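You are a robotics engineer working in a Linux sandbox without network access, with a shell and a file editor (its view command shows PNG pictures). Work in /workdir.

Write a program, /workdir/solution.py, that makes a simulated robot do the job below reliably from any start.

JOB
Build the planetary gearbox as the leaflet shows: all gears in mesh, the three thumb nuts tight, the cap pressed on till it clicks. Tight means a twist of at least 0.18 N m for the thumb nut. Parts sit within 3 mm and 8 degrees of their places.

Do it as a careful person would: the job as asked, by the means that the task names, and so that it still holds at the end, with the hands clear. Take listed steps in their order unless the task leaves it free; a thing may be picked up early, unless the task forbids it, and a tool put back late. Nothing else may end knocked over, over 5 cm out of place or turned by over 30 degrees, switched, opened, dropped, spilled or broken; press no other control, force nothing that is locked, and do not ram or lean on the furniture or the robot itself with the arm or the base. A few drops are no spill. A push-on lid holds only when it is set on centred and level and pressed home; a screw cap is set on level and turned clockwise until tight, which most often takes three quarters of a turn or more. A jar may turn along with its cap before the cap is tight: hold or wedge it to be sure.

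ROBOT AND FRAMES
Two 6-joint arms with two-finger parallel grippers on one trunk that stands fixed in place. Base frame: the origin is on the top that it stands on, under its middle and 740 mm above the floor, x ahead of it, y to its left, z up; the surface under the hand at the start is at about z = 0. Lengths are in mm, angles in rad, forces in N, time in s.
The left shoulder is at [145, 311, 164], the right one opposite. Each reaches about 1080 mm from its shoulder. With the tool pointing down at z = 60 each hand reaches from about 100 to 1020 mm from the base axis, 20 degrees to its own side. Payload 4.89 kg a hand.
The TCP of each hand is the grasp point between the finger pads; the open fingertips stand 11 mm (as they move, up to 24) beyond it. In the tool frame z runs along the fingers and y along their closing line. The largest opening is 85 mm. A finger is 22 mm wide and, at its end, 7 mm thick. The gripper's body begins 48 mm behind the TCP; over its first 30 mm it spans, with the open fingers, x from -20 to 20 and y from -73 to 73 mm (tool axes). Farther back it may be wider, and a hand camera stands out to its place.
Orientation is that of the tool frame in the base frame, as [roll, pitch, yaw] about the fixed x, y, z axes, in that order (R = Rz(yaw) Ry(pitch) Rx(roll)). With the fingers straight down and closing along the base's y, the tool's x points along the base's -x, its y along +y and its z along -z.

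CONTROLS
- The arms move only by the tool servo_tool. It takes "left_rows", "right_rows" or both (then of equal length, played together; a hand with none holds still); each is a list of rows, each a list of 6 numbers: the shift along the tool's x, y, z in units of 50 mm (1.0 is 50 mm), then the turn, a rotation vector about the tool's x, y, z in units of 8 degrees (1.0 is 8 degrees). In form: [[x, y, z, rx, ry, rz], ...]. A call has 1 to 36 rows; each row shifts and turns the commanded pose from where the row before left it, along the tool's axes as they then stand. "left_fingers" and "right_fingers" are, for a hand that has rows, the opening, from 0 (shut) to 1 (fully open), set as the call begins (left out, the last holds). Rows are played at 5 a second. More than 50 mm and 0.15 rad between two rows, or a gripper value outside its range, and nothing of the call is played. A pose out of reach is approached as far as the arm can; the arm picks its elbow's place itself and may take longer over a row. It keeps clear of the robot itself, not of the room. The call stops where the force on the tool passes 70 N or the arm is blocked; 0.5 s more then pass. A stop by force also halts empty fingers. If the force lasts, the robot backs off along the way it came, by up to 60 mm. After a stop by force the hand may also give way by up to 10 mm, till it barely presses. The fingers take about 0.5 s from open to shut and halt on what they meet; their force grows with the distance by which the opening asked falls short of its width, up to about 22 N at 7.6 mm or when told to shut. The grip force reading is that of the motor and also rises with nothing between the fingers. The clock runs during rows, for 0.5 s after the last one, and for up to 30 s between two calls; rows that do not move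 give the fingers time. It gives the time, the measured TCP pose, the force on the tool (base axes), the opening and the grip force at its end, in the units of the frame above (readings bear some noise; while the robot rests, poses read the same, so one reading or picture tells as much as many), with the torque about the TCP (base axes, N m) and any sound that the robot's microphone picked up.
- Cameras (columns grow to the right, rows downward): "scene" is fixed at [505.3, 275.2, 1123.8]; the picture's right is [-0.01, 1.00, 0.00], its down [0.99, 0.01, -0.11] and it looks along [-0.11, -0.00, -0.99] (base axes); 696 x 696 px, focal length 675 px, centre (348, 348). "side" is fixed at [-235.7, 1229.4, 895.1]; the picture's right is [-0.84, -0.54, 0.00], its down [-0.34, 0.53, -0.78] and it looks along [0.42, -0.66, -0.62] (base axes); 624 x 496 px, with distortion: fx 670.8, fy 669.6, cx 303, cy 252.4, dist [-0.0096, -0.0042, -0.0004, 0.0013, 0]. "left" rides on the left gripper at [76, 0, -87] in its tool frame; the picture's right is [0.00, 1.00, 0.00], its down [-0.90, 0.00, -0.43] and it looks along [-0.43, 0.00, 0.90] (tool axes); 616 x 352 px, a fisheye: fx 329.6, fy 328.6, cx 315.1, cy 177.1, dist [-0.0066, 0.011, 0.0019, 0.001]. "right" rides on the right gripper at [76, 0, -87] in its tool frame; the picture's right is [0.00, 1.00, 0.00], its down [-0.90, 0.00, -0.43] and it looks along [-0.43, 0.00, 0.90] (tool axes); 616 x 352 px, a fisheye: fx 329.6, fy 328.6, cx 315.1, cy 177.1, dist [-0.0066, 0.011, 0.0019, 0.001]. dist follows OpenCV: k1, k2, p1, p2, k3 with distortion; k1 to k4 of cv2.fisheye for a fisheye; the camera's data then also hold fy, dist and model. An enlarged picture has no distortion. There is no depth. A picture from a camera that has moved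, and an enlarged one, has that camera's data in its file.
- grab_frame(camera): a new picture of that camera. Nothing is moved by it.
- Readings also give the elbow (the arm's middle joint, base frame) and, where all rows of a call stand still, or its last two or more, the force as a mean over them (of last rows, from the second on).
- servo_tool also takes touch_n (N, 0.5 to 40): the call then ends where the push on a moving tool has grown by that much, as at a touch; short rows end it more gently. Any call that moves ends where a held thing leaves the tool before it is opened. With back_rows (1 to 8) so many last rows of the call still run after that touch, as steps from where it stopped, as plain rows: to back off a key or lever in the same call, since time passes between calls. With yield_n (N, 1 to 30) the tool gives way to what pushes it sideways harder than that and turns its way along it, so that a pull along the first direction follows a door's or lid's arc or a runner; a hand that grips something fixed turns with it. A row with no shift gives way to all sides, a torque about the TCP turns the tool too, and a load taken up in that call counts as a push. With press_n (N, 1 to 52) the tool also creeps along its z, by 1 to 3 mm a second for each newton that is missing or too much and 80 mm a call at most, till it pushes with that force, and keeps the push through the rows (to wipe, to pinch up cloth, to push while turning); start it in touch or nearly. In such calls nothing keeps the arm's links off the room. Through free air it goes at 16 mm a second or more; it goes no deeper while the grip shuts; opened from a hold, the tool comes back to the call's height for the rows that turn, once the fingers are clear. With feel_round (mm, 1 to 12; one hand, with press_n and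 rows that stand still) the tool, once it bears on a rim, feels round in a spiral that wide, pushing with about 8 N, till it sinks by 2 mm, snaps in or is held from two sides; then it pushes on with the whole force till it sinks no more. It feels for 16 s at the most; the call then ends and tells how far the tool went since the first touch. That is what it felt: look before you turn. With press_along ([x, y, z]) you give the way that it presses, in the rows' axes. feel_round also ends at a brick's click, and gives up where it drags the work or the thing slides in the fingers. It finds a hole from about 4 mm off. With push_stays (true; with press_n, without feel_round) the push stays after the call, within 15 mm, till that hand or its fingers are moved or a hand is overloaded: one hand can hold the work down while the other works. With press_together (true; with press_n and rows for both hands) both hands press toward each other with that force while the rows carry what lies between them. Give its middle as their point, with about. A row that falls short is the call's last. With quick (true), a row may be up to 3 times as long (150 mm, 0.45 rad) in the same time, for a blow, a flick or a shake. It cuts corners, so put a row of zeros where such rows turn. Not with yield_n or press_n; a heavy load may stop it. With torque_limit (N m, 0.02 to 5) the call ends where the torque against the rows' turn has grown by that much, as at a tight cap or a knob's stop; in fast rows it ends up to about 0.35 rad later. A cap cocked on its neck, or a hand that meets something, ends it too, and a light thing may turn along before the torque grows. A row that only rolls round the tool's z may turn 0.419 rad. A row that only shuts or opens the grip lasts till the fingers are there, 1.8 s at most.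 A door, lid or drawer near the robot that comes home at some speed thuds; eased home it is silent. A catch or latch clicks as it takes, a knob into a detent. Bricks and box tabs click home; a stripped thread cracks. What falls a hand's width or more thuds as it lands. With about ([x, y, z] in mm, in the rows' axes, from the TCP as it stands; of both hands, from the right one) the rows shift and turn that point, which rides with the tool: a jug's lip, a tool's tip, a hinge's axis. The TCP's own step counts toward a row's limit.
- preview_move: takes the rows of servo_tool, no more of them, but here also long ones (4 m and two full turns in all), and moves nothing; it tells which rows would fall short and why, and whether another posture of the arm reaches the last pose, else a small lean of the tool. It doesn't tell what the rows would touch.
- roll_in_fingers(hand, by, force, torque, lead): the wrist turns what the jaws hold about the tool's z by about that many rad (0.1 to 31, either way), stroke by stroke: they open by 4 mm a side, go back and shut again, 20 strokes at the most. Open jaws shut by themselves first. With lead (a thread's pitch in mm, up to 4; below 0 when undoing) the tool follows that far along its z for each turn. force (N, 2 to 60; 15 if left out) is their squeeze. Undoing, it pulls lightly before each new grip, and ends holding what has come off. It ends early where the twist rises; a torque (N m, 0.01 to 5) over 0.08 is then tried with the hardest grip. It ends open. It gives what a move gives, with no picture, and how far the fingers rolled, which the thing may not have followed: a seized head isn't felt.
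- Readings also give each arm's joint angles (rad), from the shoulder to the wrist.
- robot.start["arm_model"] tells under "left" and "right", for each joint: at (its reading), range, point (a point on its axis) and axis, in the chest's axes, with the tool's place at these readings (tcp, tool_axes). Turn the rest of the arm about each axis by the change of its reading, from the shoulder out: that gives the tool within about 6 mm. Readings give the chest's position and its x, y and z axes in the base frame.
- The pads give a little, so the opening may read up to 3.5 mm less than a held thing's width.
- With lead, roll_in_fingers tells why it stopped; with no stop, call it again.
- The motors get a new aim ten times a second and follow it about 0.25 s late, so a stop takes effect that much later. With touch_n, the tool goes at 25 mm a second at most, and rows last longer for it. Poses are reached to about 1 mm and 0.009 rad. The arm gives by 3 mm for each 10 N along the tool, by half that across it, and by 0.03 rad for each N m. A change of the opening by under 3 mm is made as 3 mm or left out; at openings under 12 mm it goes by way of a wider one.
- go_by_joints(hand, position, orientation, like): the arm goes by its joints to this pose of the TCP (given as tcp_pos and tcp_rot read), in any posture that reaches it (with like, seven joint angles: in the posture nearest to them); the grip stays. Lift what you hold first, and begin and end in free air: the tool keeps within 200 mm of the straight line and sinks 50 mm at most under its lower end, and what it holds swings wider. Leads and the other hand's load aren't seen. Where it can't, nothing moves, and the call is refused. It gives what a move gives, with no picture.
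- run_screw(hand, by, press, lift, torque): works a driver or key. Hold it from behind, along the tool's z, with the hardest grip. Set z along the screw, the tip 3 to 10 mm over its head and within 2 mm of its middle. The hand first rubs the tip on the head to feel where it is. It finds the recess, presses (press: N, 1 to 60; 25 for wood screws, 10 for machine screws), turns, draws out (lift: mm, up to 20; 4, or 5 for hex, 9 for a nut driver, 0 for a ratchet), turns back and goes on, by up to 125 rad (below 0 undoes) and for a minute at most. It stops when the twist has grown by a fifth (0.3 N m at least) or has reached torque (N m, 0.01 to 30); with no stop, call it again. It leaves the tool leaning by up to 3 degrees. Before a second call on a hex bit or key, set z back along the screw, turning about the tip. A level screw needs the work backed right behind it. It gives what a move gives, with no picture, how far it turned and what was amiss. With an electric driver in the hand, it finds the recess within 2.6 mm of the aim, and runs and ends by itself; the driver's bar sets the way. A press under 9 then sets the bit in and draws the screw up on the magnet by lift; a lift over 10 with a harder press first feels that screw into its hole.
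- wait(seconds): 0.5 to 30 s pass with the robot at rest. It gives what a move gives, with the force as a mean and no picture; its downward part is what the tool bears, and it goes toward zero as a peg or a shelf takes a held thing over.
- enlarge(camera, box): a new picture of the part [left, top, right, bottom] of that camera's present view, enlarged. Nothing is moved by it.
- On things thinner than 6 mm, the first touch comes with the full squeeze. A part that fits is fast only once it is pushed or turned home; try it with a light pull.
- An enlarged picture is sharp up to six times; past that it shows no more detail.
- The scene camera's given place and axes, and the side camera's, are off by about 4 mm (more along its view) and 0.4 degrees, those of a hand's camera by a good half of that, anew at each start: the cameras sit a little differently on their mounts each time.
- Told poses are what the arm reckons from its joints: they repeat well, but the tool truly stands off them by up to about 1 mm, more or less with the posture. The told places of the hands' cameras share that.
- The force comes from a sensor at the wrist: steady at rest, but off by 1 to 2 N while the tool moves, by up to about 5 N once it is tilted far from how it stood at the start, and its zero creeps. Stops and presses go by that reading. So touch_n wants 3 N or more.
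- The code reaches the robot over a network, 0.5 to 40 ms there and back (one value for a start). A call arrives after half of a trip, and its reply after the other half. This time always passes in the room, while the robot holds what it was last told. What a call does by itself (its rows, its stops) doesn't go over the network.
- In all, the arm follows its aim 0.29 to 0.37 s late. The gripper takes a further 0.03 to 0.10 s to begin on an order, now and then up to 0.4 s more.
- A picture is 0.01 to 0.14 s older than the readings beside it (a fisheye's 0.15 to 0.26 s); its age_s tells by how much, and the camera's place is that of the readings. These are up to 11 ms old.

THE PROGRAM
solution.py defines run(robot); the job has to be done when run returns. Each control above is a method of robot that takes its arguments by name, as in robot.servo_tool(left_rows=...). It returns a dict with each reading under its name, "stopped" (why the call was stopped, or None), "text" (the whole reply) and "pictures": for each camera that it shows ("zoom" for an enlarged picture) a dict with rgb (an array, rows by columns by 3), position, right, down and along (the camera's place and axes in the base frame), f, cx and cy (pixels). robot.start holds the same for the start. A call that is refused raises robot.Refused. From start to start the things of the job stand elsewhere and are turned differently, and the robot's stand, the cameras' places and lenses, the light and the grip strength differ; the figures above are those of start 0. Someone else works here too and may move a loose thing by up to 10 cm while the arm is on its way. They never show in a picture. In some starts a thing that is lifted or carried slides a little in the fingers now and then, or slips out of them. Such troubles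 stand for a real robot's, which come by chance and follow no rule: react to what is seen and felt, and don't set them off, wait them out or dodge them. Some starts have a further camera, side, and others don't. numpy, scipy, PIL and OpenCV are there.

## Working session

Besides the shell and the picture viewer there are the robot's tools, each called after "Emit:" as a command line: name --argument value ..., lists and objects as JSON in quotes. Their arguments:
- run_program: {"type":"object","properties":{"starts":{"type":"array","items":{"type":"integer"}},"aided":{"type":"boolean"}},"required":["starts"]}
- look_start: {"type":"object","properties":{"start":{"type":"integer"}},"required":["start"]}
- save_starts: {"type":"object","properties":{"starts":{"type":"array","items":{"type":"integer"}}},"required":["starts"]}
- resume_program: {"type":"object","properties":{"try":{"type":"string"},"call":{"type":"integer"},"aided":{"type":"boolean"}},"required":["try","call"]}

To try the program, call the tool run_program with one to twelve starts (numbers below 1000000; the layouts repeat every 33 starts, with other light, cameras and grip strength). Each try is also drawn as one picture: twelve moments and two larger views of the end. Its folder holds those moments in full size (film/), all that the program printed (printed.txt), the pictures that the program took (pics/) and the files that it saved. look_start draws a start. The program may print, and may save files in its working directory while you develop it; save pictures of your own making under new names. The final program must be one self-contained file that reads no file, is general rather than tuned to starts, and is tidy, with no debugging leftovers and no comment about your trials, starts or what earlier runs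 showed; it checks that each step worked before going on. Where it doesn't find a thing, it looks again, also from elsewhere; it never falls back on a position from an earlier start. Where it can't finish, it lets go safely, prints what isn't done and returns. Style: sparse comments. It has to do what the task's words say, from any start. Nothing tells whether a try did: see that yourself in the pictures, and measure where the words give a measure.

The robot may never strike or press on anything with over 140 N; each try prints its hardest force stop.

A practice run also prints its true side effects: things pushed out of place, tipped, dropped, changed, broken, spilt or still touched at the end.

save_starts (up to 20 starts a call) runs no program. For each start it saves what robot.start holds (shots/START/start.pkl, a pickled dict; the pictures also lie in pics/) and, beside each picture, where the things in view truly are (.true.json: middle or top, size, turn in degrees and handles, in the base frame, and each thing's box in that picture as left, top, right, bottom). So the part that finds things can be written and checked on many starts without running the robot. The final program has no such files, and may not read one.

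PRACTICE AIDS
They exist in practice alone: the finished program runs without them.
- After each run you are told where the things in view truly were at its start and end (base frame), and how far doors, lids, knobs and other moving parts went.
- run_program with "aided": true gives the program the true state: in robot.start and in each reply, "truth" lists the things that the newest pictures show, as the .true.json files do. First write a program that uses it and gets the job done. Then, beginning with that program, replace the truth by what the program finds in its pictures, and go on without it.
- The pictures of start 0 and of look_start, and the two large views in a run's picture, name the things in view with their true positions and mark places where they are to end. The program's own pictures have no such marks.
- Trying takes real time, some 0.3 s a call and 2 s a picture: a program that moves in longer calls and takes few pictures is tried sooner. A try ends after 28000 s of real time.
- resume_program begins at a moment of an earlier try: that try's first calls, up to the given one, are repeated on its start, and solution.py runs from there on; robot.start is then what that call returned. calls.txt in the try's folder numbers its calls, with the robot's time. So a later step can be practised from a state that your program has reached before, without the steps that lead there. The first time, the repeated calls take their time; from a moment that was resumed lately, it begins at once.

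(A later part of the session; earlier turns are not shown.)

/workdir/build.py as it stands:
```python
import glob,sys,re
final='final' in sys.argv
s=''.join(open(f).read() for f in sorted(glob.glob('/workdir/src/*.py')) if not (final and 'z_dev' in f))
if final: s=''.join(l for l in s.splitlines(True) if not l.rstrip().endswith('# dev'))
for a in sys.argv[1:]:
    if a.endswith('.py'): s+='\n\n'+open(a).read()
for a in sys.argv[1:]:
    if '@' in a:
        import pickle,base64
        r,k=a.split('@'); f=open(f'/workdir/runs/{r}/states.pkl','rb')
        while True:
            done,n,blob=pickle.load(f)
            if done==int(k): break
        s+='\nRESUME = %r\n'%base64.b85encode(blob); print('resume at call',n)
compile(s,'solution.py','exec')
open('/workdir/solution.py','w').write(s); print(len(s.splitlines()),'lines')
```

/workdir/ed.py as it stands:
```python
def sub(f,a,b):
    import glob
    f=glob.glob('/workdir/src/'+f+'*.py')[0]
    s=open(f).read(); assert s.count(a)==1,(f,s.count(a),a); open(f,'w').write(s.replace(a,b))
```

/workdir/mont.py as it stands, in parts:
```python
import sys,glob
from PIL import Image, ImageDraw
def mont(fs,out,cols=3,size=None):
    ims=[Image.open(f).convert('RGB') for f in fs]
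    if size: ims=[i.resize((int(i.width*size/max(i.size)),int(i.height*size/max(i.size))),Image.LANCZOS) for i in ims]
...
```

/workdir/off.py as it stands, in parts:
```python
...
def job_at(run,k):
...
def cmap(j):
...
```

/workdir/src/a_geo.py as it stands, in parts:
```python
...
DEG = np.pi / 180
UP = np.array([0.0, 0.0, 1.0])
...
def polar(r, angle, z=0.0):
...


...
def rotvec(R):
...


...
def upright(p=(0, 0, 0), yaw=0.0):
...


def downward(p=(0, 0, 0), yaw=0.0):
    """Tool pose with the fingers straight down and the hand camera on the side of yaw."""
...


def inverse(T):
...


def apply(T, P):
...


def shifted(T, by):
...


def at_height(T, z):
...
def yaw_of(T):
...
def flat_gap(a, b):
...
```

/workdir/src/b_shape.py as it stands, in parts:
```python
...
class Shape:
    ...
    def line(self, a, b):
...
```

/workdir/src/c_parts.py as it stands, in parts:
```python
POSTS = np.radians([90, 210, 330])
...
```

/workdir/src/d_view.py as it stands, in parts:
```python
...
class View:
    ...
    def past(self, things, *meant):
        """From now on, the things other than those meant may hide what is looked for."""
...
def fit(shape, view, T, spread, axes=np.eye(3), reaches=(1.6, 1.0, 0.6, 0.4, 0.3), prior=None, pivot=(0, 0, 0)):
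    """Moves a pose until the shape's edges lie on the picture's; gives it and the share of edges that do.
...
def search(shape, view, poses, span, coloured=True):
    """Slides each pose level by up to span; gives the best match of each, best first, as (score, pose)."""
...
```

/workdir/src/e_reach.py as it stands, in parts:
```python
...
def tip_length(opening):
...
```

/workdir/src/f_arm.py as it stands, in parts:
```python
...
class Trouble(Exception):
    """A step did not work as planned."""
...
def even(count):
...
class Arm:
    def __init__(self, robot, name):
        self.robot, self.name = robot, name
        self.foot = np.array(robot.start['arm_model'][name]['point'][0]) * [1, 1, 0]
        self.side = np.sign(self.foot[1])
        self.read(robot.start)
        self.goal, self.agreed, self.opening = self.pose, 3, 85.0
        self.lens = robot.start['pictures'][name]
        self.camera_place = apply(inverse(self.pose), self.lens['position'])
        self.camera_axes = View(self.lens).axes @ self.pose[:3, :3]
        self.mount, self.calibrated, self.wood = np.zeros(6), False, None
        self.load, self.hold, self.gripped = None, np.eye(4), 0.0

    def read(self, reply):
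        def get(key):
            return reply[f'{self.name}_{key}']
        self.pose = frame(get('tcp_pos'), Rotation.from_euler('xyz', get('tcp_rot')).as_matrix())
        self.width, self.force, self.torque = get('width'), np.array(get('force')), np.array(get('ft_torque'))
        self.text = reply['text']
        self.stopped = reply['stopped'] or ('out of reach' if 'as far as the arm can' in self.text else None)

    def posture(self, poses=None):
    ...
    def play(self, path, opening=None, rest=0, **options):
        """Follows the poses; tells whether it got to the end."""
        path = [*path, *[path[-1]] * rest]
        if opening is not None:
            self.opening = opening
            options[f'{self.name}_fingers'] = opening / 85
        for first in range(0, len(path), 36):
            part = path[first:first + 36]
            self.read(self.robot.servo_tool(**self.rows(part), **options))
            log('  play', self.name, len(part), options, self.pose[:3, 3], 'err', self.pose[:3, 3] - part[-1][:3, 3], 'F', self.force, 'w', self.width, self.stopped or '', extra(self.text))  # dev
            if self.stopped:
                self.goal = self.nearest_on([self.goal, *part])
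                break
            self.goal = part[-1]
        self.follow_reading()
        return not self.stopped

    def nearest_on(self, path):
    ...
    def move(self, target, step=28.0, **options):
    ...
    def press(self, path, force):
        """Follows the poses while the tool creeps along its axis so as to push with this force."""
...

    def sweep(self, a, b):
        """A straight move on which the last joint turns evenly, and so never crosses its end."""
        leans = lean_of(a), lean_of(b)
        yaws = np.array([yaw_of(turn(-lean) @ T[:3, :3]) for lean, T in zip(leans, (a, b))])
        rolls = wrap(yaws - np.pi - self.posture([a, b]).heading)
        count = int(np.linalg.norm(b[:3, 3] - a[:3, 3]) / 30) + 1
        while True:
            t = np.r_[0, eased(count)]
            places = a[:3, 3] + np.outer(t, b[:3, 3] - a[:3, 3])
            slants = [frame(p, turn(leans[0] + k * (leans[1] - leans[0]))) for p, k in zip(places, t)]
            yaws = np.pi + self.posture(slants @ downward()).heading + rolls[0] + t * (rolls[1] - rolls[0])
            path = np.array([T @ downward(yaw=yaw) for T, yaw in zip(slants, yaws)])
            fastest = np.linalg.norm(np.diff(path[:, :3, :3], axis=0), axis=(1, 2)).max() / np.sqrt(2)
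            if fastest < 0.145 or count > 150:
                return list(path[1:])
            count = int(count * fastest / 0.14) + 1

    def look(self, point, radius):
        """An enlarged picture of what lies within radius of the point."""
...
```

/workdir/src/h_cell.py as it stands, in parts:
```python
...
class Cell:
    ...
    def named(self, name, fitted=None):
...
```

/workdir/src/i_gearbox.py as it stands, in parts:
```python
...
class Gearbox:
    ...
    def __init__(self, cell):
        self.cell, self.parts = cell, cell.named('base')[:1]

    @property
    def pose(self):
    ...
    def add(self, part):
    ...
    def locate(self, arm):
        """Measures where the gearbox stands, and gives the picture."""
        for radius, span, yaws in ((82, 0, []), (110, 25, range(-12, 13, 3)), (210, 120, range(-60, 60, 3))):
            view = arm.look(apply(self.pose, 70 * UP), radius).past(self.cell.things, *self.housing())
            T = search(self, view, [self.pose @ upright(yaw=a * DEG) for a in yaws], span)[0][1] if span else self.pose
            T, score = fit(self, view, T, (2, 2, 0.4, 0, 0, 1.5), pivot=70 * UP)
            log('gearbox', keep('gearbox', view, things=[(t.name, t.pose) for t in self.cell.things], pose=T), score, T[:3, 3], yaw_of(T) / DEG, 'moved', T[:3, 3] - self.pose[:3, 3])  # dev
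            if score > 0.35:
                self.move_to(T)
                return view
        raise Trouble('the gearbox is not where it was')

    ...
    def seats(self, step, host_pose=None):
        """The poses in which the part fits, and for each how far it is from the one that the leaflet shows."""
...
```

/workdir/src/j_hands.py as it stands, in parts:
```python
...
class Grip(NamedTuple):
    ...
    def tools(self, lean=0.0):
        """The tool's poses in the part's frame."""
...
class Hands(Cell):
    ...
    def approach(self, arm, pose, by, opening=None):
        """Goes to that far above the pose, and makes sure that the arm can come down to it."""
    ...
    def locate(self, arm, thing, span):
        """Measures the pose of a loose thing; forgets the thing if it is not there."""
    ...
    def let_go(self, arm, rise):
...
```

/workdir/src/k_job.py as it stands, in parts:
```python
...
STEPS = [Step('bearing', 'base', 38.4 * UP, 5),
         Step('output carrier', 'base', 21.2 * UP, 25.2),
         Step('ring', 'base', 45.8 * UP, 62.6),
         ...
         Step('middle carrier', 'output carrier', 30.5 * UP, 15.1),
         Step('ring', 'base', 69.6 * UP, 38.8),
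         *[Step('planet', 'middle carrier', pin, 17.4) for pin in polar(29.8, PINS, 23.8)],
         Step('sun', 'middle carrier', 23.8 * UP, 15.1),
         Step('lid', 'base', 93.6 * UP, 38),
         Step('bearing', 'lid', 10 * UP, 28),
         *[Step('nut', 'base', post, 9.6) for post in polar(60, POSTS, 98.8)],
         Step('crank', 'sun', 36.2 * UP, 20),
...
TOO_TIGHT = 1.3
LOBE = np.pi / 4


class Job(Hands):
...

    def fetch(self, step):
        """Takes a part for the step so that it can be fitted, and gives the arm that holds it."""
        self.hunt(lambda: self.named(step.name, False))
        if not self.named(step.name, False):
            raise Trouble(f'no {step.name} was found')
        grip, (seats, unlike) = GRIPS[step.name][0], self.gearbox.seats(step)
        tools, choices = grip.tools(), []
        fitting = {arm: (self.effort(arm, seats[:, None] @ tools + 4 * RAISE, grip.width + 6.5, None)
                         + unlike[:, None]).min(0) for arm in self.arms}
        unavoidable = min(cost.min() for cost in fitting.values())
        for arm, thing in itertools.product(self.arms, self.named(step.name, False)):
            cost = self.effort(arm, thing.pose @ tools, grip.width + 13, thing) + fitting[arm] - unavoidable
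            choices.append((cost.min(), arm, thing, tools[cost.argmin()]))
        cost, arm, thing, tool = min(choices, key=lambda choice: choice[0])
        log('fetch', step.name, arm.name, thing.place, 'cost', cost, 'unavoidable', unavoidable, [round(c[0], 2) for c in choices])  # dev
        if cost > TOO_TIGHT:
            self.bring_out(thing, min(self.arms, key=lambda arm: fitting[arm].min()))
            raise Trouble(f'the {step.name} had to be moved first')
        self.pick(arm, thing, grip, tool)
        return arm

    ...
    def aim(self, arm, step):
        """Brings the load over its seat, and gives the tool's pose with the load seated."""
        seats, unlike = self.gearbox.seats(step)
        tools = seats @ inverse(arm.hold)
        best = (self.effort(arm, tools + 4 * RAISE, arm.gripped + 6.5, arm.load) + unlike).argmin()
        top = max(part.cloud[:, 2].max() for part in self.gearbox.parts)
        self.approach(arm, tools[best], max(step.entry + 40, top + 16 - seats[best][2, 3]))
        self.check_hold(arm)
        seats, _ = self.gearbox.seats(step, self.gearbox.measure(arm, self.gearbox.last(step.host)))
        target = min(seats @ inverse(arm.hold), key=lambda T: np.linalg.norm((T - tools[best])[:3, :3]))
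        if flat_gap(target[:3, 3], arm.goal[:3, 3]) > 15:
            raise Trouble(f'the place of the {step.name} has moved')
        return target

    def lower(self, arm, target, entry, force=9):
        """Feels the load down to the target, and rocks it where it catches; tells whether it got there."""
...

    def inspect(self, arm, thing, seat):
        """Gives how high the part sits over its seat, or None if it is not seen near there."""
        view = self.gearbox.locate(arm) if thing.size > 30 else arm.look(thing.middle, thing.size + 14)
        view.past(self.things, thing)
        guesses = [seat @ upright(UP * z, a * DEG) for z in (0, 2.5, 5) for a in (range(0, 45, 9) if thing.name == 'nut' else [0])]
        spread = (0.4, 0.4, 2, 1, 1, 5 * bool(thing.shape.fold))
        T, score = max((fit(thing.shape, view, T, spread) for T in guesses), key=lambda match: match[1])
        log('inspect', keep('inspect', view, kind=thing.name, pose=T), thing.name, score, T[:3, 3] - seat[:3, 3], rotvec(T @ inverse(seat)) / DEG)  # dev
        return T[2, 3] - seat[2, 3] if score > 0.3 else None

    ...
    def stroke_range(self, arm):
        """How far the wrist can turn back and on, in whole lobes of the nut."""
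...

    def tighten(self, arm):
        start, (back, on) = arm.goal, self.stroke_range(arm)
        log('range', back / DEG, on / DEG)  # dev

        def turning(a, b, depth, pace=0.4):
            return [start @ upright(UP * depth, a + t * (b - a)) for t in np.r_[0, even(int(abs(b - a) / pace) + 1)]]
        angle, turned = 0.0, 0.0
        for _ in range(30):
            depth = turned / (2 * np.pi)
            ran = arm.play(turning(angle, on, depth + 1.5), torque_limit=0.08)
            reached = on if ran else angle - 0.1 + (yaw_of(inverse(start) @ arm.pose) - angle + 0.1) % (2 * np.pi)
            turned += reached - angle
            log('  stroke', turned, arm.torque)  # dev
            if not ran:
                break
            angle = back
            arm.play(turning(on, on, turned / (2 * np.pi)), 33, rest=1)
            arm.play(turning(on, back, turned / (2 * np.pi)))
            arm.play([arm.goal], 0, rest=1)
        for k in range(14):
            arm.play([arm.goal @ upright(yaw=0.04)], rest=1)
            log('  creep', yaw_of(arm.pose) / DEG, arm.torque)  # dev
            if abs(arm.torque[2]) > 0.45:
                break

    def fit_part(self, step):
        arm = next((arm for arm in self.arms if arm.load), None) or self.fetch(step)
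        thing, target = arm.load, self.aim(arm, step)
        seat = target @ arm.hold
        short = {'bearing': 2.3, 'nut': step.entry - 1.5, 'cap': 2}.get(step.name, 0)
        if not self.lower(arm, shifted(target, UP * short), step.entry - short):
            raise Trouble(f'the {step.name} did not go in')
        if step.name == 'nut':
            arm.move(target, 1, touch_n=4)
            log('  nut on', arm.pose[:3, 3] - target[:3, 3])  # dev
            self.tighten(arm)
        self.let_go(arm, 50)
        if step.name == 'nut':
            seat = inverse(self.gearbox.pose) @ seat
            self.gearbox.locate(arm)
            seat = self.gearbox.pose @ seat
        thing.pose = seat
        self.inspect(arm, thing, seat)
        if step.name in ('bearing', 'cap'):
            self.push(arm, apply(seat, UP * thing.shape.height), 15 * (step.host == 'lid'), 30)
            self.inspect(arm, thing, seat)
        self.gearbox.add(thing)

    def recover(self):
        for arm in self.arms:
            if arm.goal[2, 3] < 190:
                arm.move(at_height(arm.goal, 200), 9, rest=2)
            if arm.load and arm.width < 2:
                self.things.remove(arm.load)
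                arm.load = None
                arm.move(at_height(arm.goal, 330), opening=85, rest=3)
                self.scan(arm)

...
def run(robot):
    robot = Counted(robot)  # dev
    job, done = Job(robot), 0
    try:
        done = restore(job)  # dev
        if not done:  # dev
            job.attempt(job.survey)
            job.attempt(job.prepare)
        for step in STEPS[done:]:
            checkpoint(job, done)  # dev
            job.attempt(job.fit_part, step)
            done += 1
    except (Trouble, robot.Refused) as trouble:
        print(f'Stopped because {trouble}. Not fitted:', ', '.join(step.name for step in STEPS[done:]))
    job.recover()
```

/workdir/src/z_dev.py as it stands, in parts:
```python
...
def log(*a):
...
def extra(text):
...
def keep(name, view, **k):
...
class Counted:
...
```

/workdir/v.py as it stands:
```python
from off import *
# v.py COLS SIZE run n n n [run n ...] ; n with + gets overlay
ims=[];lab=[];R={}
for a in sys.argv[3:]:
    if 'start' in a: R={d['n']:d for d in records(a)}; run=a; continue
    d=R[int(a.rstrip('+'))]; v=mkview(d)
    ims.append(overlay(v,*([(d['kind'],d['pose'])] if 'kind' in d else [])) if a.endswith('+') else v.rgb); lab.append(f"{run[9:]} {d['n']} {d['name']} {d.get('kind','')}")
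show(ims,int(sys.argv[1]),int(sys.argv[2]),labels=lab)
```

```bash
cd /workdir && python3 - <<'E'
from ed import sub
sub('f_',"""                self.goal = self.nearest_on([self.goal, *part])
""","""                self.goal = self.pose if 'now the measured' in self.text else self.nearest_on([self.goal, *part])
""")
sub('i_',"""        self.cell, self.parts = cell, cell.named('base')[:1]
""","""        self.cell, self.parts = cell, cell.named('base')[:1]
""")
sub('i_',"""((82, 0, []), (110, 25, range(-12, 13, 3)), (210, 120, range(-60, 60, 3))):""","""((84, 10, range(-6, 7, 3)), (120, 35, range(-21, 22, 3)),
                                   (210, 120, range(-60, 60, 3))):""")
sub('i_',"""            T = search(self, view, [self.pose @ upright(yaw=a * DEG) for a in yaws], span)[0][1] if span else self.pose
            T, score = fit(self, view, T, (2, 2, 0.4, 0, 0, 1.5), pivot=70 * UP)
""","""            level = at_height(self.pose, 0)
            _, T = search(self, view, [level @ upright(yaw=a * DEG) for a in yaws], span)[0]
            T, score = max((fit(self, view, T, (2, 2, 0.4, 0, 0, 1.5), pivot=70 * UP) for T in (level, T)),
                           key=lambda match: match[1])
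""")
sub('i_',"score > 0.35","score > 0.42")
sub('k_',"69.6 * UP, 38.8","70 * UP, 38.4")
sub('k_',"93.6 * UP, 38","94.2 * UP, 38")
sub('k_',"21.2 * UP, 25.2","21.5 * UP, 25")
sub('k_',"polar(60, POSTS, 98.8)","polar(60, POSTS, 99)")
sub('k_',"""        self.approach(arm, tools[best], max(step.entry + 40, top + 16 - seats[best][2, 3]))
""","""        self.approach(arm, tools[best], max(step.entry + 40, top + 16 - seats[best][2, 3]))
        if step.name == 'crank':
            arm.move(shifted(arm.goal, 26 * arm.goal[:3, 1]), 9, rest=2)
""")
sub('k_',"flat_gap(target[:3, 3], arm.goal[:3, 3]) > 15","flat_gap(target[:3, 3], tools[best][:3, 3]) > 15")
s=open('src/k_job.py').read()
a=s.index("    def tighten"); b=s.index("    def fit_part")
s=s[:a]+'''    def tighten(self, arm):
        start, (back, on) = arm.goal, self.stroke_range(arm)
        log('range', back / DEG, on / DEG)  # dev

        def turning(a, b, depth, pace=0.4):
            return [start @ upright(UP * depth, a + t * (b - a)) for t in np.r_[0, even(int(abs(b - a) / pace) + 1)]]
        angle, turned = 0.0, 0.0
        while turned < 34:
            end = min(on, angle + LOBE * np.ceil((34 - turned) / LOBE))
            arm.play(turning(angle, end, turned / (2 * np.pi) + 1.5))
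            turned += end - angle
            angle = back
            arm.play(turning(end, end, turned / (2 * np.pi)), 33, rest=1)
            arm.play(turning(end, back, turned / (2 * np.pi)))
            arm.play([arm.goal], 0, rest=1)
        for k in range(30):
            if angle > on - 0.1:
                arm.play(turning(angle, angle, turned / (2 * np.pi)), rest=1)
                arm.play([arm.goal], 33, rest=1)
                arm.play(turning(angle, back, turned / (2 * np.pi)))
                arm.play([arm.goal], 0, rest=1)
                angle = back
            arm.press([arm.goal] * 2 + [arm.goal @ upright(yaw=t * LOBE / 3) for t in [*even(3), 1, 1]], 18)
            angle, turned = angle + LOBE / 3, turned + LOBE / 3
            log('  creep', turned, yaw_of(arm.pose) / DEG, arm.torque)  # dev
            if abs(arm.torque[2]) > 0.3:
                break
        arm.play([shifted(arm.goal, 3 * UP)], rest=1)

'''+s[b:]
s=s.replace("""    robot = Counted(robot)  # dev
""","""    if robot.start['clock'] > 5 and 'probe' in globals(): return probe(robot)  # dev
    robot = Counted(robot)  # dev
""")
open('src/k_job.py','w').write(s)
E
cat > probe.py <<'E'
def probe(robot):
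    def go(rows,**k):
        r=robot.servo_tool(right_rows=[[0,0,z/50,0,0,a/(8*DEG)] for z,a in rows],**k)
        log(k,r['right_tcp_pos'],round(r['right_tcp_rot'][2]/DEG,1),'F',r['right_force'],'T',r['right_ft_torque'],r['right_width'],r['stopped'],extra(r['text'])); return r
    go([(0,np.pi/8)]*8); go([(0.5,0)]*2,right_fingers=33/85); go([(0,-np.pi/8)]*8); go([(0,0)]*2,right_fingers=0)
    go([(0,.12)]*10,press_n=18)
    for k in range(24):
        r=go([(0,.05)]*2+[(0,0)]*3,press_n=18)
        if k==0: log(r['text'])
        if abs(r['right_ft_torque'][2])>.45: break
    for k in range(3): go([(0,0)]*3)
E
python3 build.py probe.py
```

```text
1692 lines
```

Emit:
resume_program --try "013_start1" --call 543

```text
start 1: the program ran to its end; ended at 1045 s after 32 calls; force stops 0; side effects: gb nut2 is still touched; picture: runs/014_start1/film.png
truly, at the start (base frame, mm): gearbox base middle [325.0, 91.0, 54.0], turned -89.0 degrees; ring gear middle [255.0, 263.0, 12.0], turned -93.0 degrees; ring gear middle [258.0, 452.0, 12.0], turned -27.0 degrees; output carrier middle [119.0, 181.0, 24.0], turned -164.0 degrees; middle carrier middle [173.0, -52.0, 20.0], turned -150.0 degrees; planet gear middle [369.0, -137.0, 9.0], turned 149.0 degrees; planet gear middle [444.0, 83.0, 9.0], turned 175.0 degrees; planet gear middle [470.0, -140.0, 9.0], turned -58.0 degrees; planet gear middle [440.0, -260.0, 9.0], turned 110.0 degrees; planet gear middle [280.0, -264.0, 9.0], turned -44.0 degrees; planet gear middle [306.0, -99.0, 9.0], turned -163.0 degrees; sun gear middle [159.0, -150.0, 28.0], turned -136.0 degrees; gearbox lid middle [429.0, 353.0, 8.0], turned -7.0 degrees; ball bearing middle [560.0, 377.0, 4.0], turned -59.0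 degrees; ball bearing middle [519.0, 172.0, 4.0], turned -17.0 degrees; gearbox crank middle [592.0, -141.0, 16.0], turned -73.0 degrees
truly, at the end (base frame, mm): gearbox base middle [325.0, 88.0, 54.0], turned -91.0 degrees; ring gear middle [316.0, 82.0, 59.0], turned 149.0 degrees; ring gear middle [326.0, 88.0, 83.0], turned -91.0 degrees; output carrier middle [323.0, 81.0, 45.0], turned 29.0 degrees; middle carrier middle [323.0, 81.0, 72.0], turned 30.0 degrees; planet gear middle [334.0, 62.0, 85.0], turned 41.0 degrees; planet gear middle [334.0, 113.0, 61.0], turned 104.0 degrees; planet gear middle [334.0, 113.0, 85.0], turned 130.0 degrees; planet gear middle [289.0, 88.0, 85.0], turned 70.0 degrees; planet gear middle [289.0, 88.0, 61.0], turned 132.0 degrees; sun gear middle [319.0, 88.0, 104.0], turned 154.0 degrees; gearbox lid middle [316.0, 94.0, 102.0], turned 29.0 degrees; ball bearing middle [319.0, 88.0, 109.0], turned -31.0 degrees; gearbox crank middle [592.0, -141.0, 16.0], turned -73.0 degrees; thumb nut middle [291.0, 141.0, 112.0], turned 151.0 degrees; thumb nut middle [380.0, 87.0, 110.0], turned -175.0 degrees
```

```bash
cd /workdir; cut -c1-250 runs/014_start1/log.txt
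```

```text
    0 {} [287.2, 35.4, 131.4] -156.4 F [-1.9, -3.7, 0.8] T [0.2, 0.02, 0.02] 25.5 None 
    4 {'right_fingers': 0.38823529411764707} [288.4, 36.2, 131.4] -156.5 F [0.4, -1.5, 0.2] T [0.2, 0.06, 0.01] 33.1 None 
    7 {} [288.3, 36.3, 131.3] 23.5 F [0.8, -1.0, 0.2] T [0.13, 0.1, 0.0] 33.1 None 
   15 {'right_fingers': 0} [288.5, 36.0, 131.5] 23.5 F [1.0, -2.6, 1.1] T [0.16, 0.05, 0.01] 25.5 None 
   36 {'press_n': 18} [288.3, 35.8, 131.2] -45.0 F [-0.5, -8.9, 16.1] T [-0.03, 0.09, 0.03] 25.5 None 
   49 {'press_n': 18} [288.3, 35.8, 131.2] -50.7 F [-3.4, -8.5, 18.1] T [-0.01, 0.1, 0.03] 25.5 None 
   49 clock: 1001.4
left_tcp_pos: [506.5, 566.2, 389.8]
left_tcp_rot: [3.14, -0.002, 2.143]
left_force: [-0.5, -0.6, 0.1]
left_mean force: [-0.43, -0.32, 0.11]
left_ft_torque: [0.04, -0.08, 0.03]
left_width: 31.2
left_grip_force: 0.0
left_joint angles: [-0.604, -0.093, 0.0, 1.55, 1.459, 1.573, -1.604]
left_elbow: [31.9, 392.0, 587.0]
right_tcp_pos: [288.3, 35.8, 131.2]
right_tcp_rot: [3.14, -0.007, -0.885]
right_force: [-3.4, -8.5, 18.1]
right_mean force: [-2.44, -8.81, 17.65]
right_ft_torque: [-0.01, 0.1, 0.03]
right_width: 25.5
right_grip_force: 42.9
right_joint angles: [0.843, 0.148, 0.0, 1.991, 2.136, 1.578, -1.414]
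right_elbow: [96.2, -369.1, 584.1]
right joints allow a turn about the tool's z of: [4.363, -1.571]
chest position: [-0.1, 0.1, 164.0]
chest axes: [[1.0, 0.0, 0.0002], [0.0, 1.0, 0.0], [-0.0002, 0.0, 1.0]]
   62 {'press_n': 18} [288.2, 35.7, 131.1] -56.5 F [-3.3, -8.0, 19.0] T [-0.16, 0.22, 0.01] 25.5 None 
   74 {'press_n': 18} [288.2, 35.8, 131.1] -62.2 F [-3.9, -8.7, 19.0] T [-0.02, 0.13, 0.02] 25.5 None 
   87 {'press_n': 18} [288.2, 35.8, 131.1] -67.9 F [-2.5, -7.8, 16.9] T [-0.09, 0.28, 0.03] 25.5 None 
  101 {'press_n': 18} [288.1, 35.7, 131.0] -73.6 F [-3.4, -9.1, 18.8] T [0.0, 0.22, 0.03] 25.5 None 
  114 {'press_n': 18} [288.1, 35.9, 131.1] -79.3 F [-2.7, -8.7, 17.1] T [0.05, 0.2, 0.07] 25.5 None 
  129 {'press_n': 18} [288.0, 35.8, 131.0] -85.3 F [-3.7, -9.1, 17.1] T [0.03, 0.16, 0.05] 25.5 None 
  142 {'press_n': 18} [288.0, 35.9, 131.0] -90.7 F [-3.1, -8.2, 16.3] T [0.05, 0.17, 0.08] 25.5 None 
  155 {'press_n': 18} [288.0, 35.9, 130.9] -96.6 F [-2.3, -8.7, 16.6] T [0.05, 0.09, 0.06] 25.5 None 
  168 {'press_n': 18} [288.0, 36.0, 130.9] -102.4 F [-3.3, -8.9, 18.2] T [0.04, 0.03, 0.02] 25.5 None 
  181 {'press_n': 18} [288.0, 36.0, 130.9] -107.9 F [-3.2, -8.9, 17.9] T [0.08, 0.11, -0.01] 25.5 None 
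  194 {'press_n': 18} [288.0, 36.0, 130.6] -113.6 F [-2.4, -5.8, 17.3] T [0.18, 0.2, 0.05] 25.5 None 
  208 {'press_n': 18} [288.1, 36.1, 130.5] -119.4 F [-3.3, -5.4, 18.9] T [-0.02, 0.03, 0.08] 25.5 None 
  221 {'press_n': 18} [288.0, 36.3, 130.3] -125.3 F [-1.9, -5.6, 18.5] T [0.03, 0.14, -0.02] 25.5 None 
  234 {'press_n': 18} [288.3, 36.3, 130.1] -131.0 F [-2.6, -6.7, 19.5] T [-0.06, 0.19, 0.16] 25.5 None 
  248 {'press_n': 18} [288.4, 36.6, 129.8] -136.5 F [-2.2, -5.2, 18.0] T [0.02, 0.01, 0.05] 25.1 None 
  262 {'press_n': 18} [288.7, 36.8, 129.5] -142.1 F [-1.8, -6.2, 18.2] T [0.1, 0.17, 0.1] 25.1 None 
  278 {'press_n': 18} [288.9, 36.7, 129.4] -147.9 F [-0.1, -7.4, 19.5] T [0.12, 0.2, 0.19] 25.1 None 
  293 {'press_n': 18} [289.0, 36.6, 129.1] -153.7 F [2.6, -2.7, 15.9] T [0.2, 0.05, 0.18] 25.1 None 
  308 {'press_n': 18} [289.0, 36.8, 128.8] -159.3 F [0.2, -4.3, 20.7] T [-0.01, 0.22, 0.2] 25.1 None 
  323 {'press_n': 18} [289.1, 36.8, 128.4] -164.9 F [2.0, -2.4, 17.3] T [-0.07, 0.13, 0.14] 25.5 None 
  337 {'press_n': 18} [289.4, 36.7, 127.8] -170.6 F [-0.1, -8.1, 19.3] T [0.1, -0.06, 0.12] 25.5 None 
  351 {'press_n': 18} [289.4, 36.7, 126.6] -176.7 F [1.5, -6.1, 16.6] T [0.12, 0.14, 0.05] 25.1 None 
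  365 {'press_n': 18} [289.7, 36.6, 125.9] 177.7 F [1.4, -6.1, 14.9] T [0.32, -0.07, -0.02] 24.7 None 
  375 {} [289.7, 36.6, 125.8] 177.6 F [-0.1, -6.5, 17.0] T [0.1, 0.08, 0.19] 24.7 None 
  385 {} [289.7, 36.6, 125.8] 177.5 F [0.8, -5.0, 14.4] T [0.21, 0.02, -0.06] 24.7 None 
  396 {} [289.7, 36.7, 125.8] 177.5 F [0.2, -6.1, 16.7] T [-0.06, 0.05, 0.06] 24.7 None 
```

```bash
cd /workdir && cat > probe.py <<'E'
def probe(robot):
    def say(k,r): log(k,r['right_tcp_pos'],round(r['right_tcp_rot'][2]/DEG,1),'F',r['right_force'],'T',r['right_ft_torque'],r['right_width'],r['right_grip_force'],extra(r['text'])); return r
    def go(rows,**k): return say(k,robot.servo_tool(right_rows=[[0,0,z/50,0,0,a/(8*DEG)] for z,a in rows],**k))
    def tr():
        r=robot.enlarge(camera='right',box=[285,180,345,240])
        log('   TRUTH',[(t['name'][:12],t['centre'],t['yaw']) for t in r['truth'] if 'nut' in t['name'] or 'base' in t['name']]); return r
    r=tr(); log([t for t in r['truth'] if 'nut' in t['name']])
    go([(0,np.pi/8)]*8); go([(0.5,0)]*2,right_fingers=33/85); tr(); go([(0,-np.pi/8)]*8); go([(0,0)]*2,right_fingers=0)
    for t in (0.1,0.15,0.2,0.26,0.35,0.5):
        say(t,robot.roll_in_fingers(hand='right',by=3 if t<.12 else 1.5,lead=1,torque=t)); tr()
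E
python3 build.py probe.py
```

```text
1691 lines
```

Emit:
resume_program --try "013_start1" --call 543 --aided true

```text
start 1: the program ran to its end; ended at 1070 s after 18 calls; force stops 0; side effects: none; picture: runs/015_start1/film.png
truly, at the start (base frame, mm): gearbox base middle [325.0, 91.0, 54.0], turned -89.0 degrees; ring gear middle [255.0, 263.0, 12.0], turned -93.0 degrees; ring gear middle [258.0, 452.0, 12.0], turned -27.0 degrees; output carrier middle [119.0, 181.0, 24.0], turned -164.0 degrees; middle carrier middle [173.0, -52.0, 20.0], turned -150.0 degrees; planet gear middle [369.0, -137.0, 9.0], turned 149.0 degrees; planet gear middle [444.0, 83.0, 9.0], turned 175.0 degrees; planet gear middle [470.0, -140.0, 9.0], turned -58.0 degrees; planet gear middle [440.0, -260.0, 9.0], turned 110.0 degrees; planet gear middle [280.0, -264.0, 9.0], turned -44.0 degrees; planet gear middle [306.0, -99.0, 9.0], turned -163.0 degrees; sun gear middle [159.0, -150.0, 28.0], turned -136.0 degrees; gearbox lid middle [429.0, 353.0, 8.0], turned -7.0 degrees; ball bearing middle [560.0, 377.0, 4.0], turned -59.0 degrees; ball bearing middle [519.0, 172.0, 4.0], turned -17.0 degrees; gearbox crank middle [592.0, -141.0, 16.0], turned -73.0 degrees
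truly, at the end (base frame, mm): gearbox base middle [341.0, 79.0, 54.0], turned -109.0 degrees; ring gear middle [331.0, 76.0, 59.0], turned 131.0 degrees; ring gear middle [342.0, 78.0, 83.0], turned -109.0 degrees; output carrier middle [338.0, 73.0, 45.0], turned 11.0 degrees; middle carrier middle [337.0, 73.0, 72.0], turned 12.0 degrees; planet gear middle [342.0, 52.0, 85.0], turned 23.0 degrees; planet gear middle [358.0, 101.0, 85.0], turned 112.0 degrees; planet gear middle [307.0, 90.0, 85.0], turned 53.0 degrees; planet gear middle [342.0, 51.0, 61.0], turned 25.0 degrees; planet gear middle [308.0, 90.0, 61.0], turned 115.0 degrees; sun gear middle [336.0, 81.0, 104.0], turned 137.0 degrees; gearbox lid middle [335.0, 87.0, 102.0], turned 11.0 degrees; ball bearing middle [336.0, 81.0, 109.0], turned -48.0 degrees; gearbox crank middle [592.0, -141.0, 16.0], turned -73.0 degrees; thumb nut middle [325.0, 140.0, 112.0], turned 133.0 degrees; thumb nut middle [393.0, 61.0, 110.0], turned 167.0 degrees
```

```bash
cd /workdir; cut -c1-450 runs/015_start1/log.txt
```

```text
    0    TRUTH [('gearbox base', [324.0, 88.0, 54.0], -92.0), ('thumb nut', [290.0, 141.0, 112.0], 151.0), ('thumb nut', [379.0, 86.0, 110.0], -175.0)]
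    0 [{'name': 'thumb nut', 'centre': [290.0, 141.0, 112.0], 'size': [26.0, 26.0, 17.0], 'yaw': 151.0, 'tilt': 0, 'foot_top_z': [104.0, 121.0]}, {'name': 'thumb nut', 'centre': [379.0, 86.0, 110.0], 'size': [26.0, 26.0, 17.0], 'yaw': -175.0, 'tilt': 0, 'foot_top_z': [102.0, 119.0]}]
   22 {} [287.8, 35.9, 131.3] -156.3 F [-1.1, -2.3, 0.5] T [0.15, 0.0, 0.01] 25.5 42.8 
   26 {'right_fingers': 0.38823529411764707} [288.0, 37.0, 131.4] -156.4 F [0.1, -1.4, 0.1] T [0.19, 0.01, 0.0] 33.1 0.1 
   29    TRUTH [('gearbox base', [325.0, 88.0, 54.0], -91.0), ('thumb nut', [291.0, 141.0, 112.0], 151.0)]
   32 {} [288.0, 37.1, 131.1] 23.8 F [0.7, -1.2, 0.1] T [0.17, 0.1, 0.0] 33.1 0.1 
   41 {'right_fingers': 0} [288.2, 36.5, 131.2] 23.4 F [1.2, -4.0, 0.7] T [0.16, 0.07, 0.02] 25.5 42.2 
  134 0.1 [288.3, 36.4, 130.8] -45.2 F [0.0, -1.3, 0.9] T [0.17, 0.02, 0.0] 38.0 0.1 fingers rolled: 2.112 | strokes: 3 | stopped: the twist at the wrist rose to the torque asked for
  137    TRUTH [('gearbox base', [325.0, 88.0, 54.0], -91.0), ('thumb nut', [291.0, 141.0, 112.0], 151.0)]
  203 0.15 [288.1, 36.0, 131.0] -49.0 F [0.8, -0.7, 1.0] T [0.09, 0.12, 0.0] 38.0 0.1 fingers rolled: 0.0 | strokes: 2 | stopped: the twist at the wrist rose to the torque asked for
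  206    TRUTH [('gearbox base', [325.0, 87.0, 54.0], -91.0), ('thumb nut', [291.0, 140.0, 112.0], 151.0)]
  271 0.2 [287.7, 35.6, 131.1] -56.1 F [0.0, -1.0, 0.5] T [0.13, 0.0, 0.01] 38.0 0.0 fingers rolled: 0.0 | strokes: 2 | stopped: the twist at the wrist rose to the torque asked for
  274    TRUTH [('gearbox base', [324.0, 87.0, 54.0], -91.0), ('thumb nut', [291.0, 140.0, 112.0], 151.0)]
  342 0.26 [287.4, 35.3, 131.2] -64.0 F [0.8, -1.1, 0.7] T [0.14, 0.13, 0.0] 38.0 0.0 fingers rolled: 0.0 | strokes: 2 | stopped: the twist at the wrist rose to the torque asked for
  345    TRUTH [('gearbox base', [324.0, 87.0, 54.0], -91.0), ('thumb nut', [290.0, 139.0, 112.0], 151.0)]
  410 0.35 [287.2, 35.1, 131.3] -75.5 F [1.0, -1.0, 0.3] T [0.14, 0.15, 0.01] 38.0 0.1 fingers rolled: 0.209 | strokes: 2 | stopped: the twist at the wrist rose to the torque asked for
  413    TRUTH [('gearbox base', [324.0, 86.0, 54.0], -91.0), ('thumb nut', [290.0, 139.0, 112.0], 151.0)]
  477 0.5 [286.7, 38.6, 132.5] -161.3 F [0.9, -1.5, 0.6] T [0.19, 0.13, 0.0] 38.0 0.1 fingers rolled: 1.501 | strokes: 2
  479    TRUTH [('gearbox base', [341.0, 79.0, 54.0], -109.0), ('thumb nut', [325.0, 140.0, 112.0], 133.0)]
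```

```bash
cd /workdir && ls runs/015_start1/pics | tail -20; python3 mont.py 4 300 $(ls runs/015_start1/pics/*zoom*.png | tail -8)
```

```text
602_zoom.json
602_zoom.png
605_zoom.json
605_zoom.png
609_zoom.json
609_zoom.png
611_zoom.json
611_zoom.png
613_zoom.json
613_zoom.png
616_zoom.json
616_zoom.png
618_zoom.json
618_zoom.png
620_zoom.json
620_zoom.png
```

View /workdir/view/m.png

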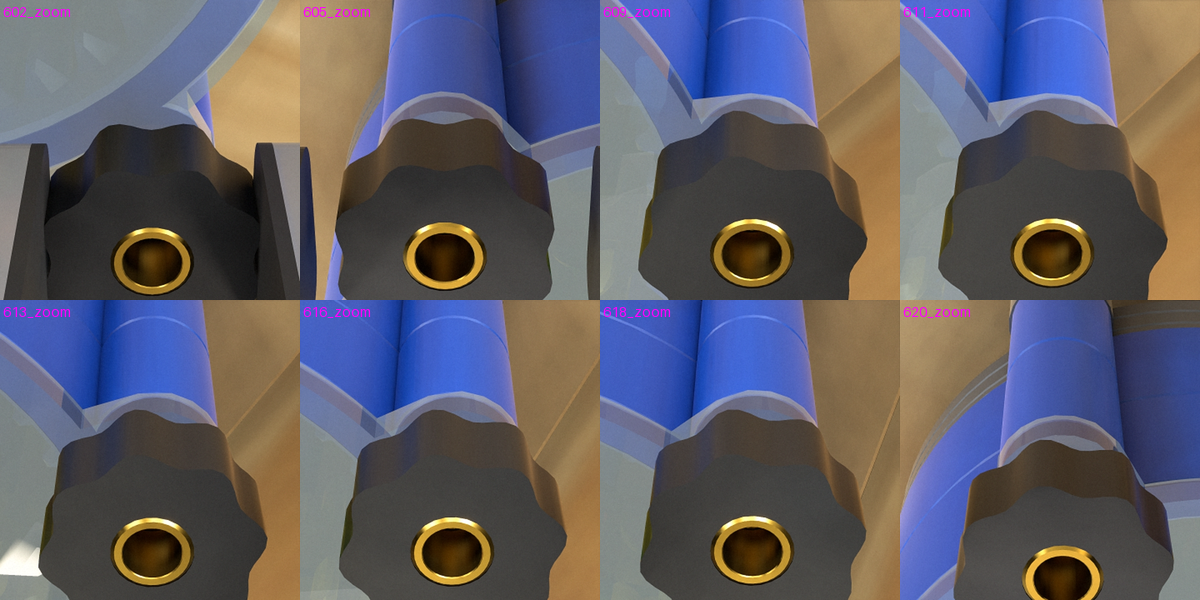

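```bash
cd /workdir
python3 - <<'E'
from ed import sub
s=open('src/k_job.py').read()
a=s.index("    def inspect"); b=s.index("    def recover")
s=s[:a]+'''    def is_seated(self, arm, thing, step, seat):
        """Looks at the part, whose seat is given in the base's frame, and notes where it really is."""
        view = self.gearbox.locate(arm)
        thing.pose = seat = self.gearbox.pose @ seat
        if thing.size < 30:
            view = arm.look(thing.middle, thing.size + 14)
        view.past(self.things, thing)
        spread, best = (0.3, 0.3, 2, 1, 1, 5 * bool(thing.shape.fold)), (seat, 0)
        for heights in ([0, 2.5], np.arange(5, step.entry + 4, 2.5)):
            if best[1] < 0.5:
                guesses = itertools.product(heights, np.arange(0, LOBE, 0.16) if thing.name == 'nut' else [0])
                best = max([best, *(fit(thing.shape, view, seat @ upright(UP * z, a), spread) for z, a in guesses)],
                           key=lambda match: match[1])
        T, score = best
        log('inspect', keep('inspect', view, kind=thing.name, pose=T), thing.name, score, T[:3, 3] - seat[:3, 3], rotvec(T @ inverse(seat)) / DEG)  # dev
        if score > 0.35 and T[2, 3] > seat[2, 3] + 2.4:
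            thing.pose = T
            return False
        return True

    def push(self, arm, point, opening, force):
        """Pushes down at the point with the fingertips; tells whether something clicked."""
        target = downward(point + UP * tip_length(opening), yaw_of(arm.goal))
        arm.move(shifted(target, UP * 25), opening=opening, rest=3)
        arm.move(shifted(target, UP * 8), 5, touch_n=6)
        arm.move(shifted(target, -UP * 4), 1.5, touch_n=5)
        arm.press([arm.goal] * 6, force)
        log('  pushed', arm.pose[:3, 3] - target[:3, 3], arm.sounds)  # dev
        arm.move(shifted(target, UP * 45), rest=2)

    def stroke_range(self, arm):
        """How far the wrist can turn back and on, in whole lobes of the nut."""
        ends = []
        for way in (-1, 1):
            angles = way * LOBE * np.arange(25) / 3
            strain = self.strain(arm, [arm.goal @ upright(yaw=a) for a in angles], 34, 5, arm.load)
            fine = np.logical_and.accumulate(strain < max(strain[0], 0.3) + 0.3)
            ends.append(angles[fine][::3][-1])
        return ends

    def tighten(self, arm):
        """Runs the nut most of the way down in quick strokes, then turns it until it is tight."""
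        start, (back, on) = arm.goal, self.stroke_range(arm)
        log('range', back / DEG, on / DEG)  # dev
        angle, turned = 0.0, 0.0

        def turning(a, b, ahead=0.0):
            depth = ahead + PITCH * turned / (2 * np.pi)
            return [start @ upright(UP * depth, a + t * (b - a)) for t in np.r_[0, even(int(abs(b - a) / 0.4) + 1)]]
        while turned < FREE_TURN - 0.1 and on > back:
            end = min(on, angle + FREE_TURN - turned)
            if end > angle and not arm.play(turning(angle, end, 1.3), torque_limit=0.25):
                break
            turned, angle = turned + end - angle, back
            arm.play(turning(end, end), arm.gripped + 8.5, rest=1)
            arm.play(turning(end, back))
            arm.play([arm.goal], 0, rest=1)
        for by in (5, 3, 3, 3, 6, 6, 6, 6):
            arm.roll(by=by, lead=PITCH, torque=TORQUE)
            log('  roll', arm.pose[:3, 3], yaw_of(arm.pose) / DEG, arm.stopped, extra(arm.text))  # dev
            if 'torque asked' in (arm.stopped or ''):
                return True
        return False

    def fit_part(self, step):
        arm = next((arm for arm in self.arms if arm.load), None) or self.fetch(step)
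        thing, target = arm.load, self.aim(arm, step)
        seat, sounds = inverse(self.gearbox.pose) @ target @ arm.hold, len(arm.sounds)
        short = {'bearing': 2.3, 'nut': 7.5, 'cap': 2.5}.get(step.name, 0)
        if not self.lower(arm, shifted(target, UP * short), step.entry - short):
            raise Trouble(f'the {step.name} did not go in')
        if step.name == 'nut':
            arm.move(target, 1, touch_n=4)
            log('  nut on', arm.pose[:3, 3] - target[:3, 3])  # dev
            self.tighten(arm)
        self.let_go(arm, 50)
        seated = self.is_seated(arm, thing, step, seat)
        for force in {'bearing': [12], 'cap': [30, 45]}.get(step.name, []):
            self.push(arm, apply(self.gearbox.pose @ seat, UP * thing.shape.height), 15 * (step.host == 'lid'), force)
            seated = self.is_seated(arm, thing, step, seat)
            if 'snap' in arm.sounds[sounds:]:
                break
        if not seated:
            raise Trouble(f'the {step.name} is not seated')
        self.gearbox.add(thing)

'''+s[b:]
s=s.replace("LOBE = np.pi / 4\n","LOBE, PITCH, FREE_TURN, TORQUE = np.pi / 4, 1.0, 11 * np.pi, 0.3\n")
s=s.replace("""    def fetch(self, step):""","""    def fetch(self, step, moves_left=2):""")
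s=s.replace("""        if cost > TOO_TIGHT:
""","""        if cost > TOO_TIGHT and moves_left:
""").replace("""            raise Trouble(f'the {step.name} had to be moved first')
""","""            return self.fetch(step, moves_left - 1)
""")
open('src/k_job.py','w').write(s)
sub('f_',"""    def sweep(self""","""    def roll(self, **options):
        self.read(self.robot.roll_in_fingers(hand=self.name, **options))
        self.goal, self.agreed = self.pose, 1

    def sweep(self""")
sub('f_',"""        self.text = reply['text']
""","""        self.text = reply['text']
        self.sounds += ''.join(line for line in self.text.splitlines() if line.startswith('heard'))
""")
sub('f_',"        self.robot, self.name = robot, name\n","        self.robot, self.name, self.sounds = robot, name, ''\n")
E
cat > s.py <<'E'
import sys,glob,re
for f in sorted(glob.glob(f'/workdir/runs/{sys.argv[1]}*/log.txt')):
    L=open(f).read().splitlines(); step=''
    print('##',f.split('/')[-2],L[-1][:6],'s')
    for l in L:
        m=re.search(r'=== STEP (\d+ .*) call',l)
        if m: step=m[1]
        if re.search(sys.argv[2] if len(sys.argv)>2 else r'TROUBLE|bring out|lower [01]\.|gone|heard: (?!snap)',l): print('  ',step,'|',re.sub(r'\s+',' ',l.replace('np.float64',''))[:int(sys.argv[3]) if len(sys.argv)>3 else 150])
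E
python3 build.py
```

```text
1688 lines
```

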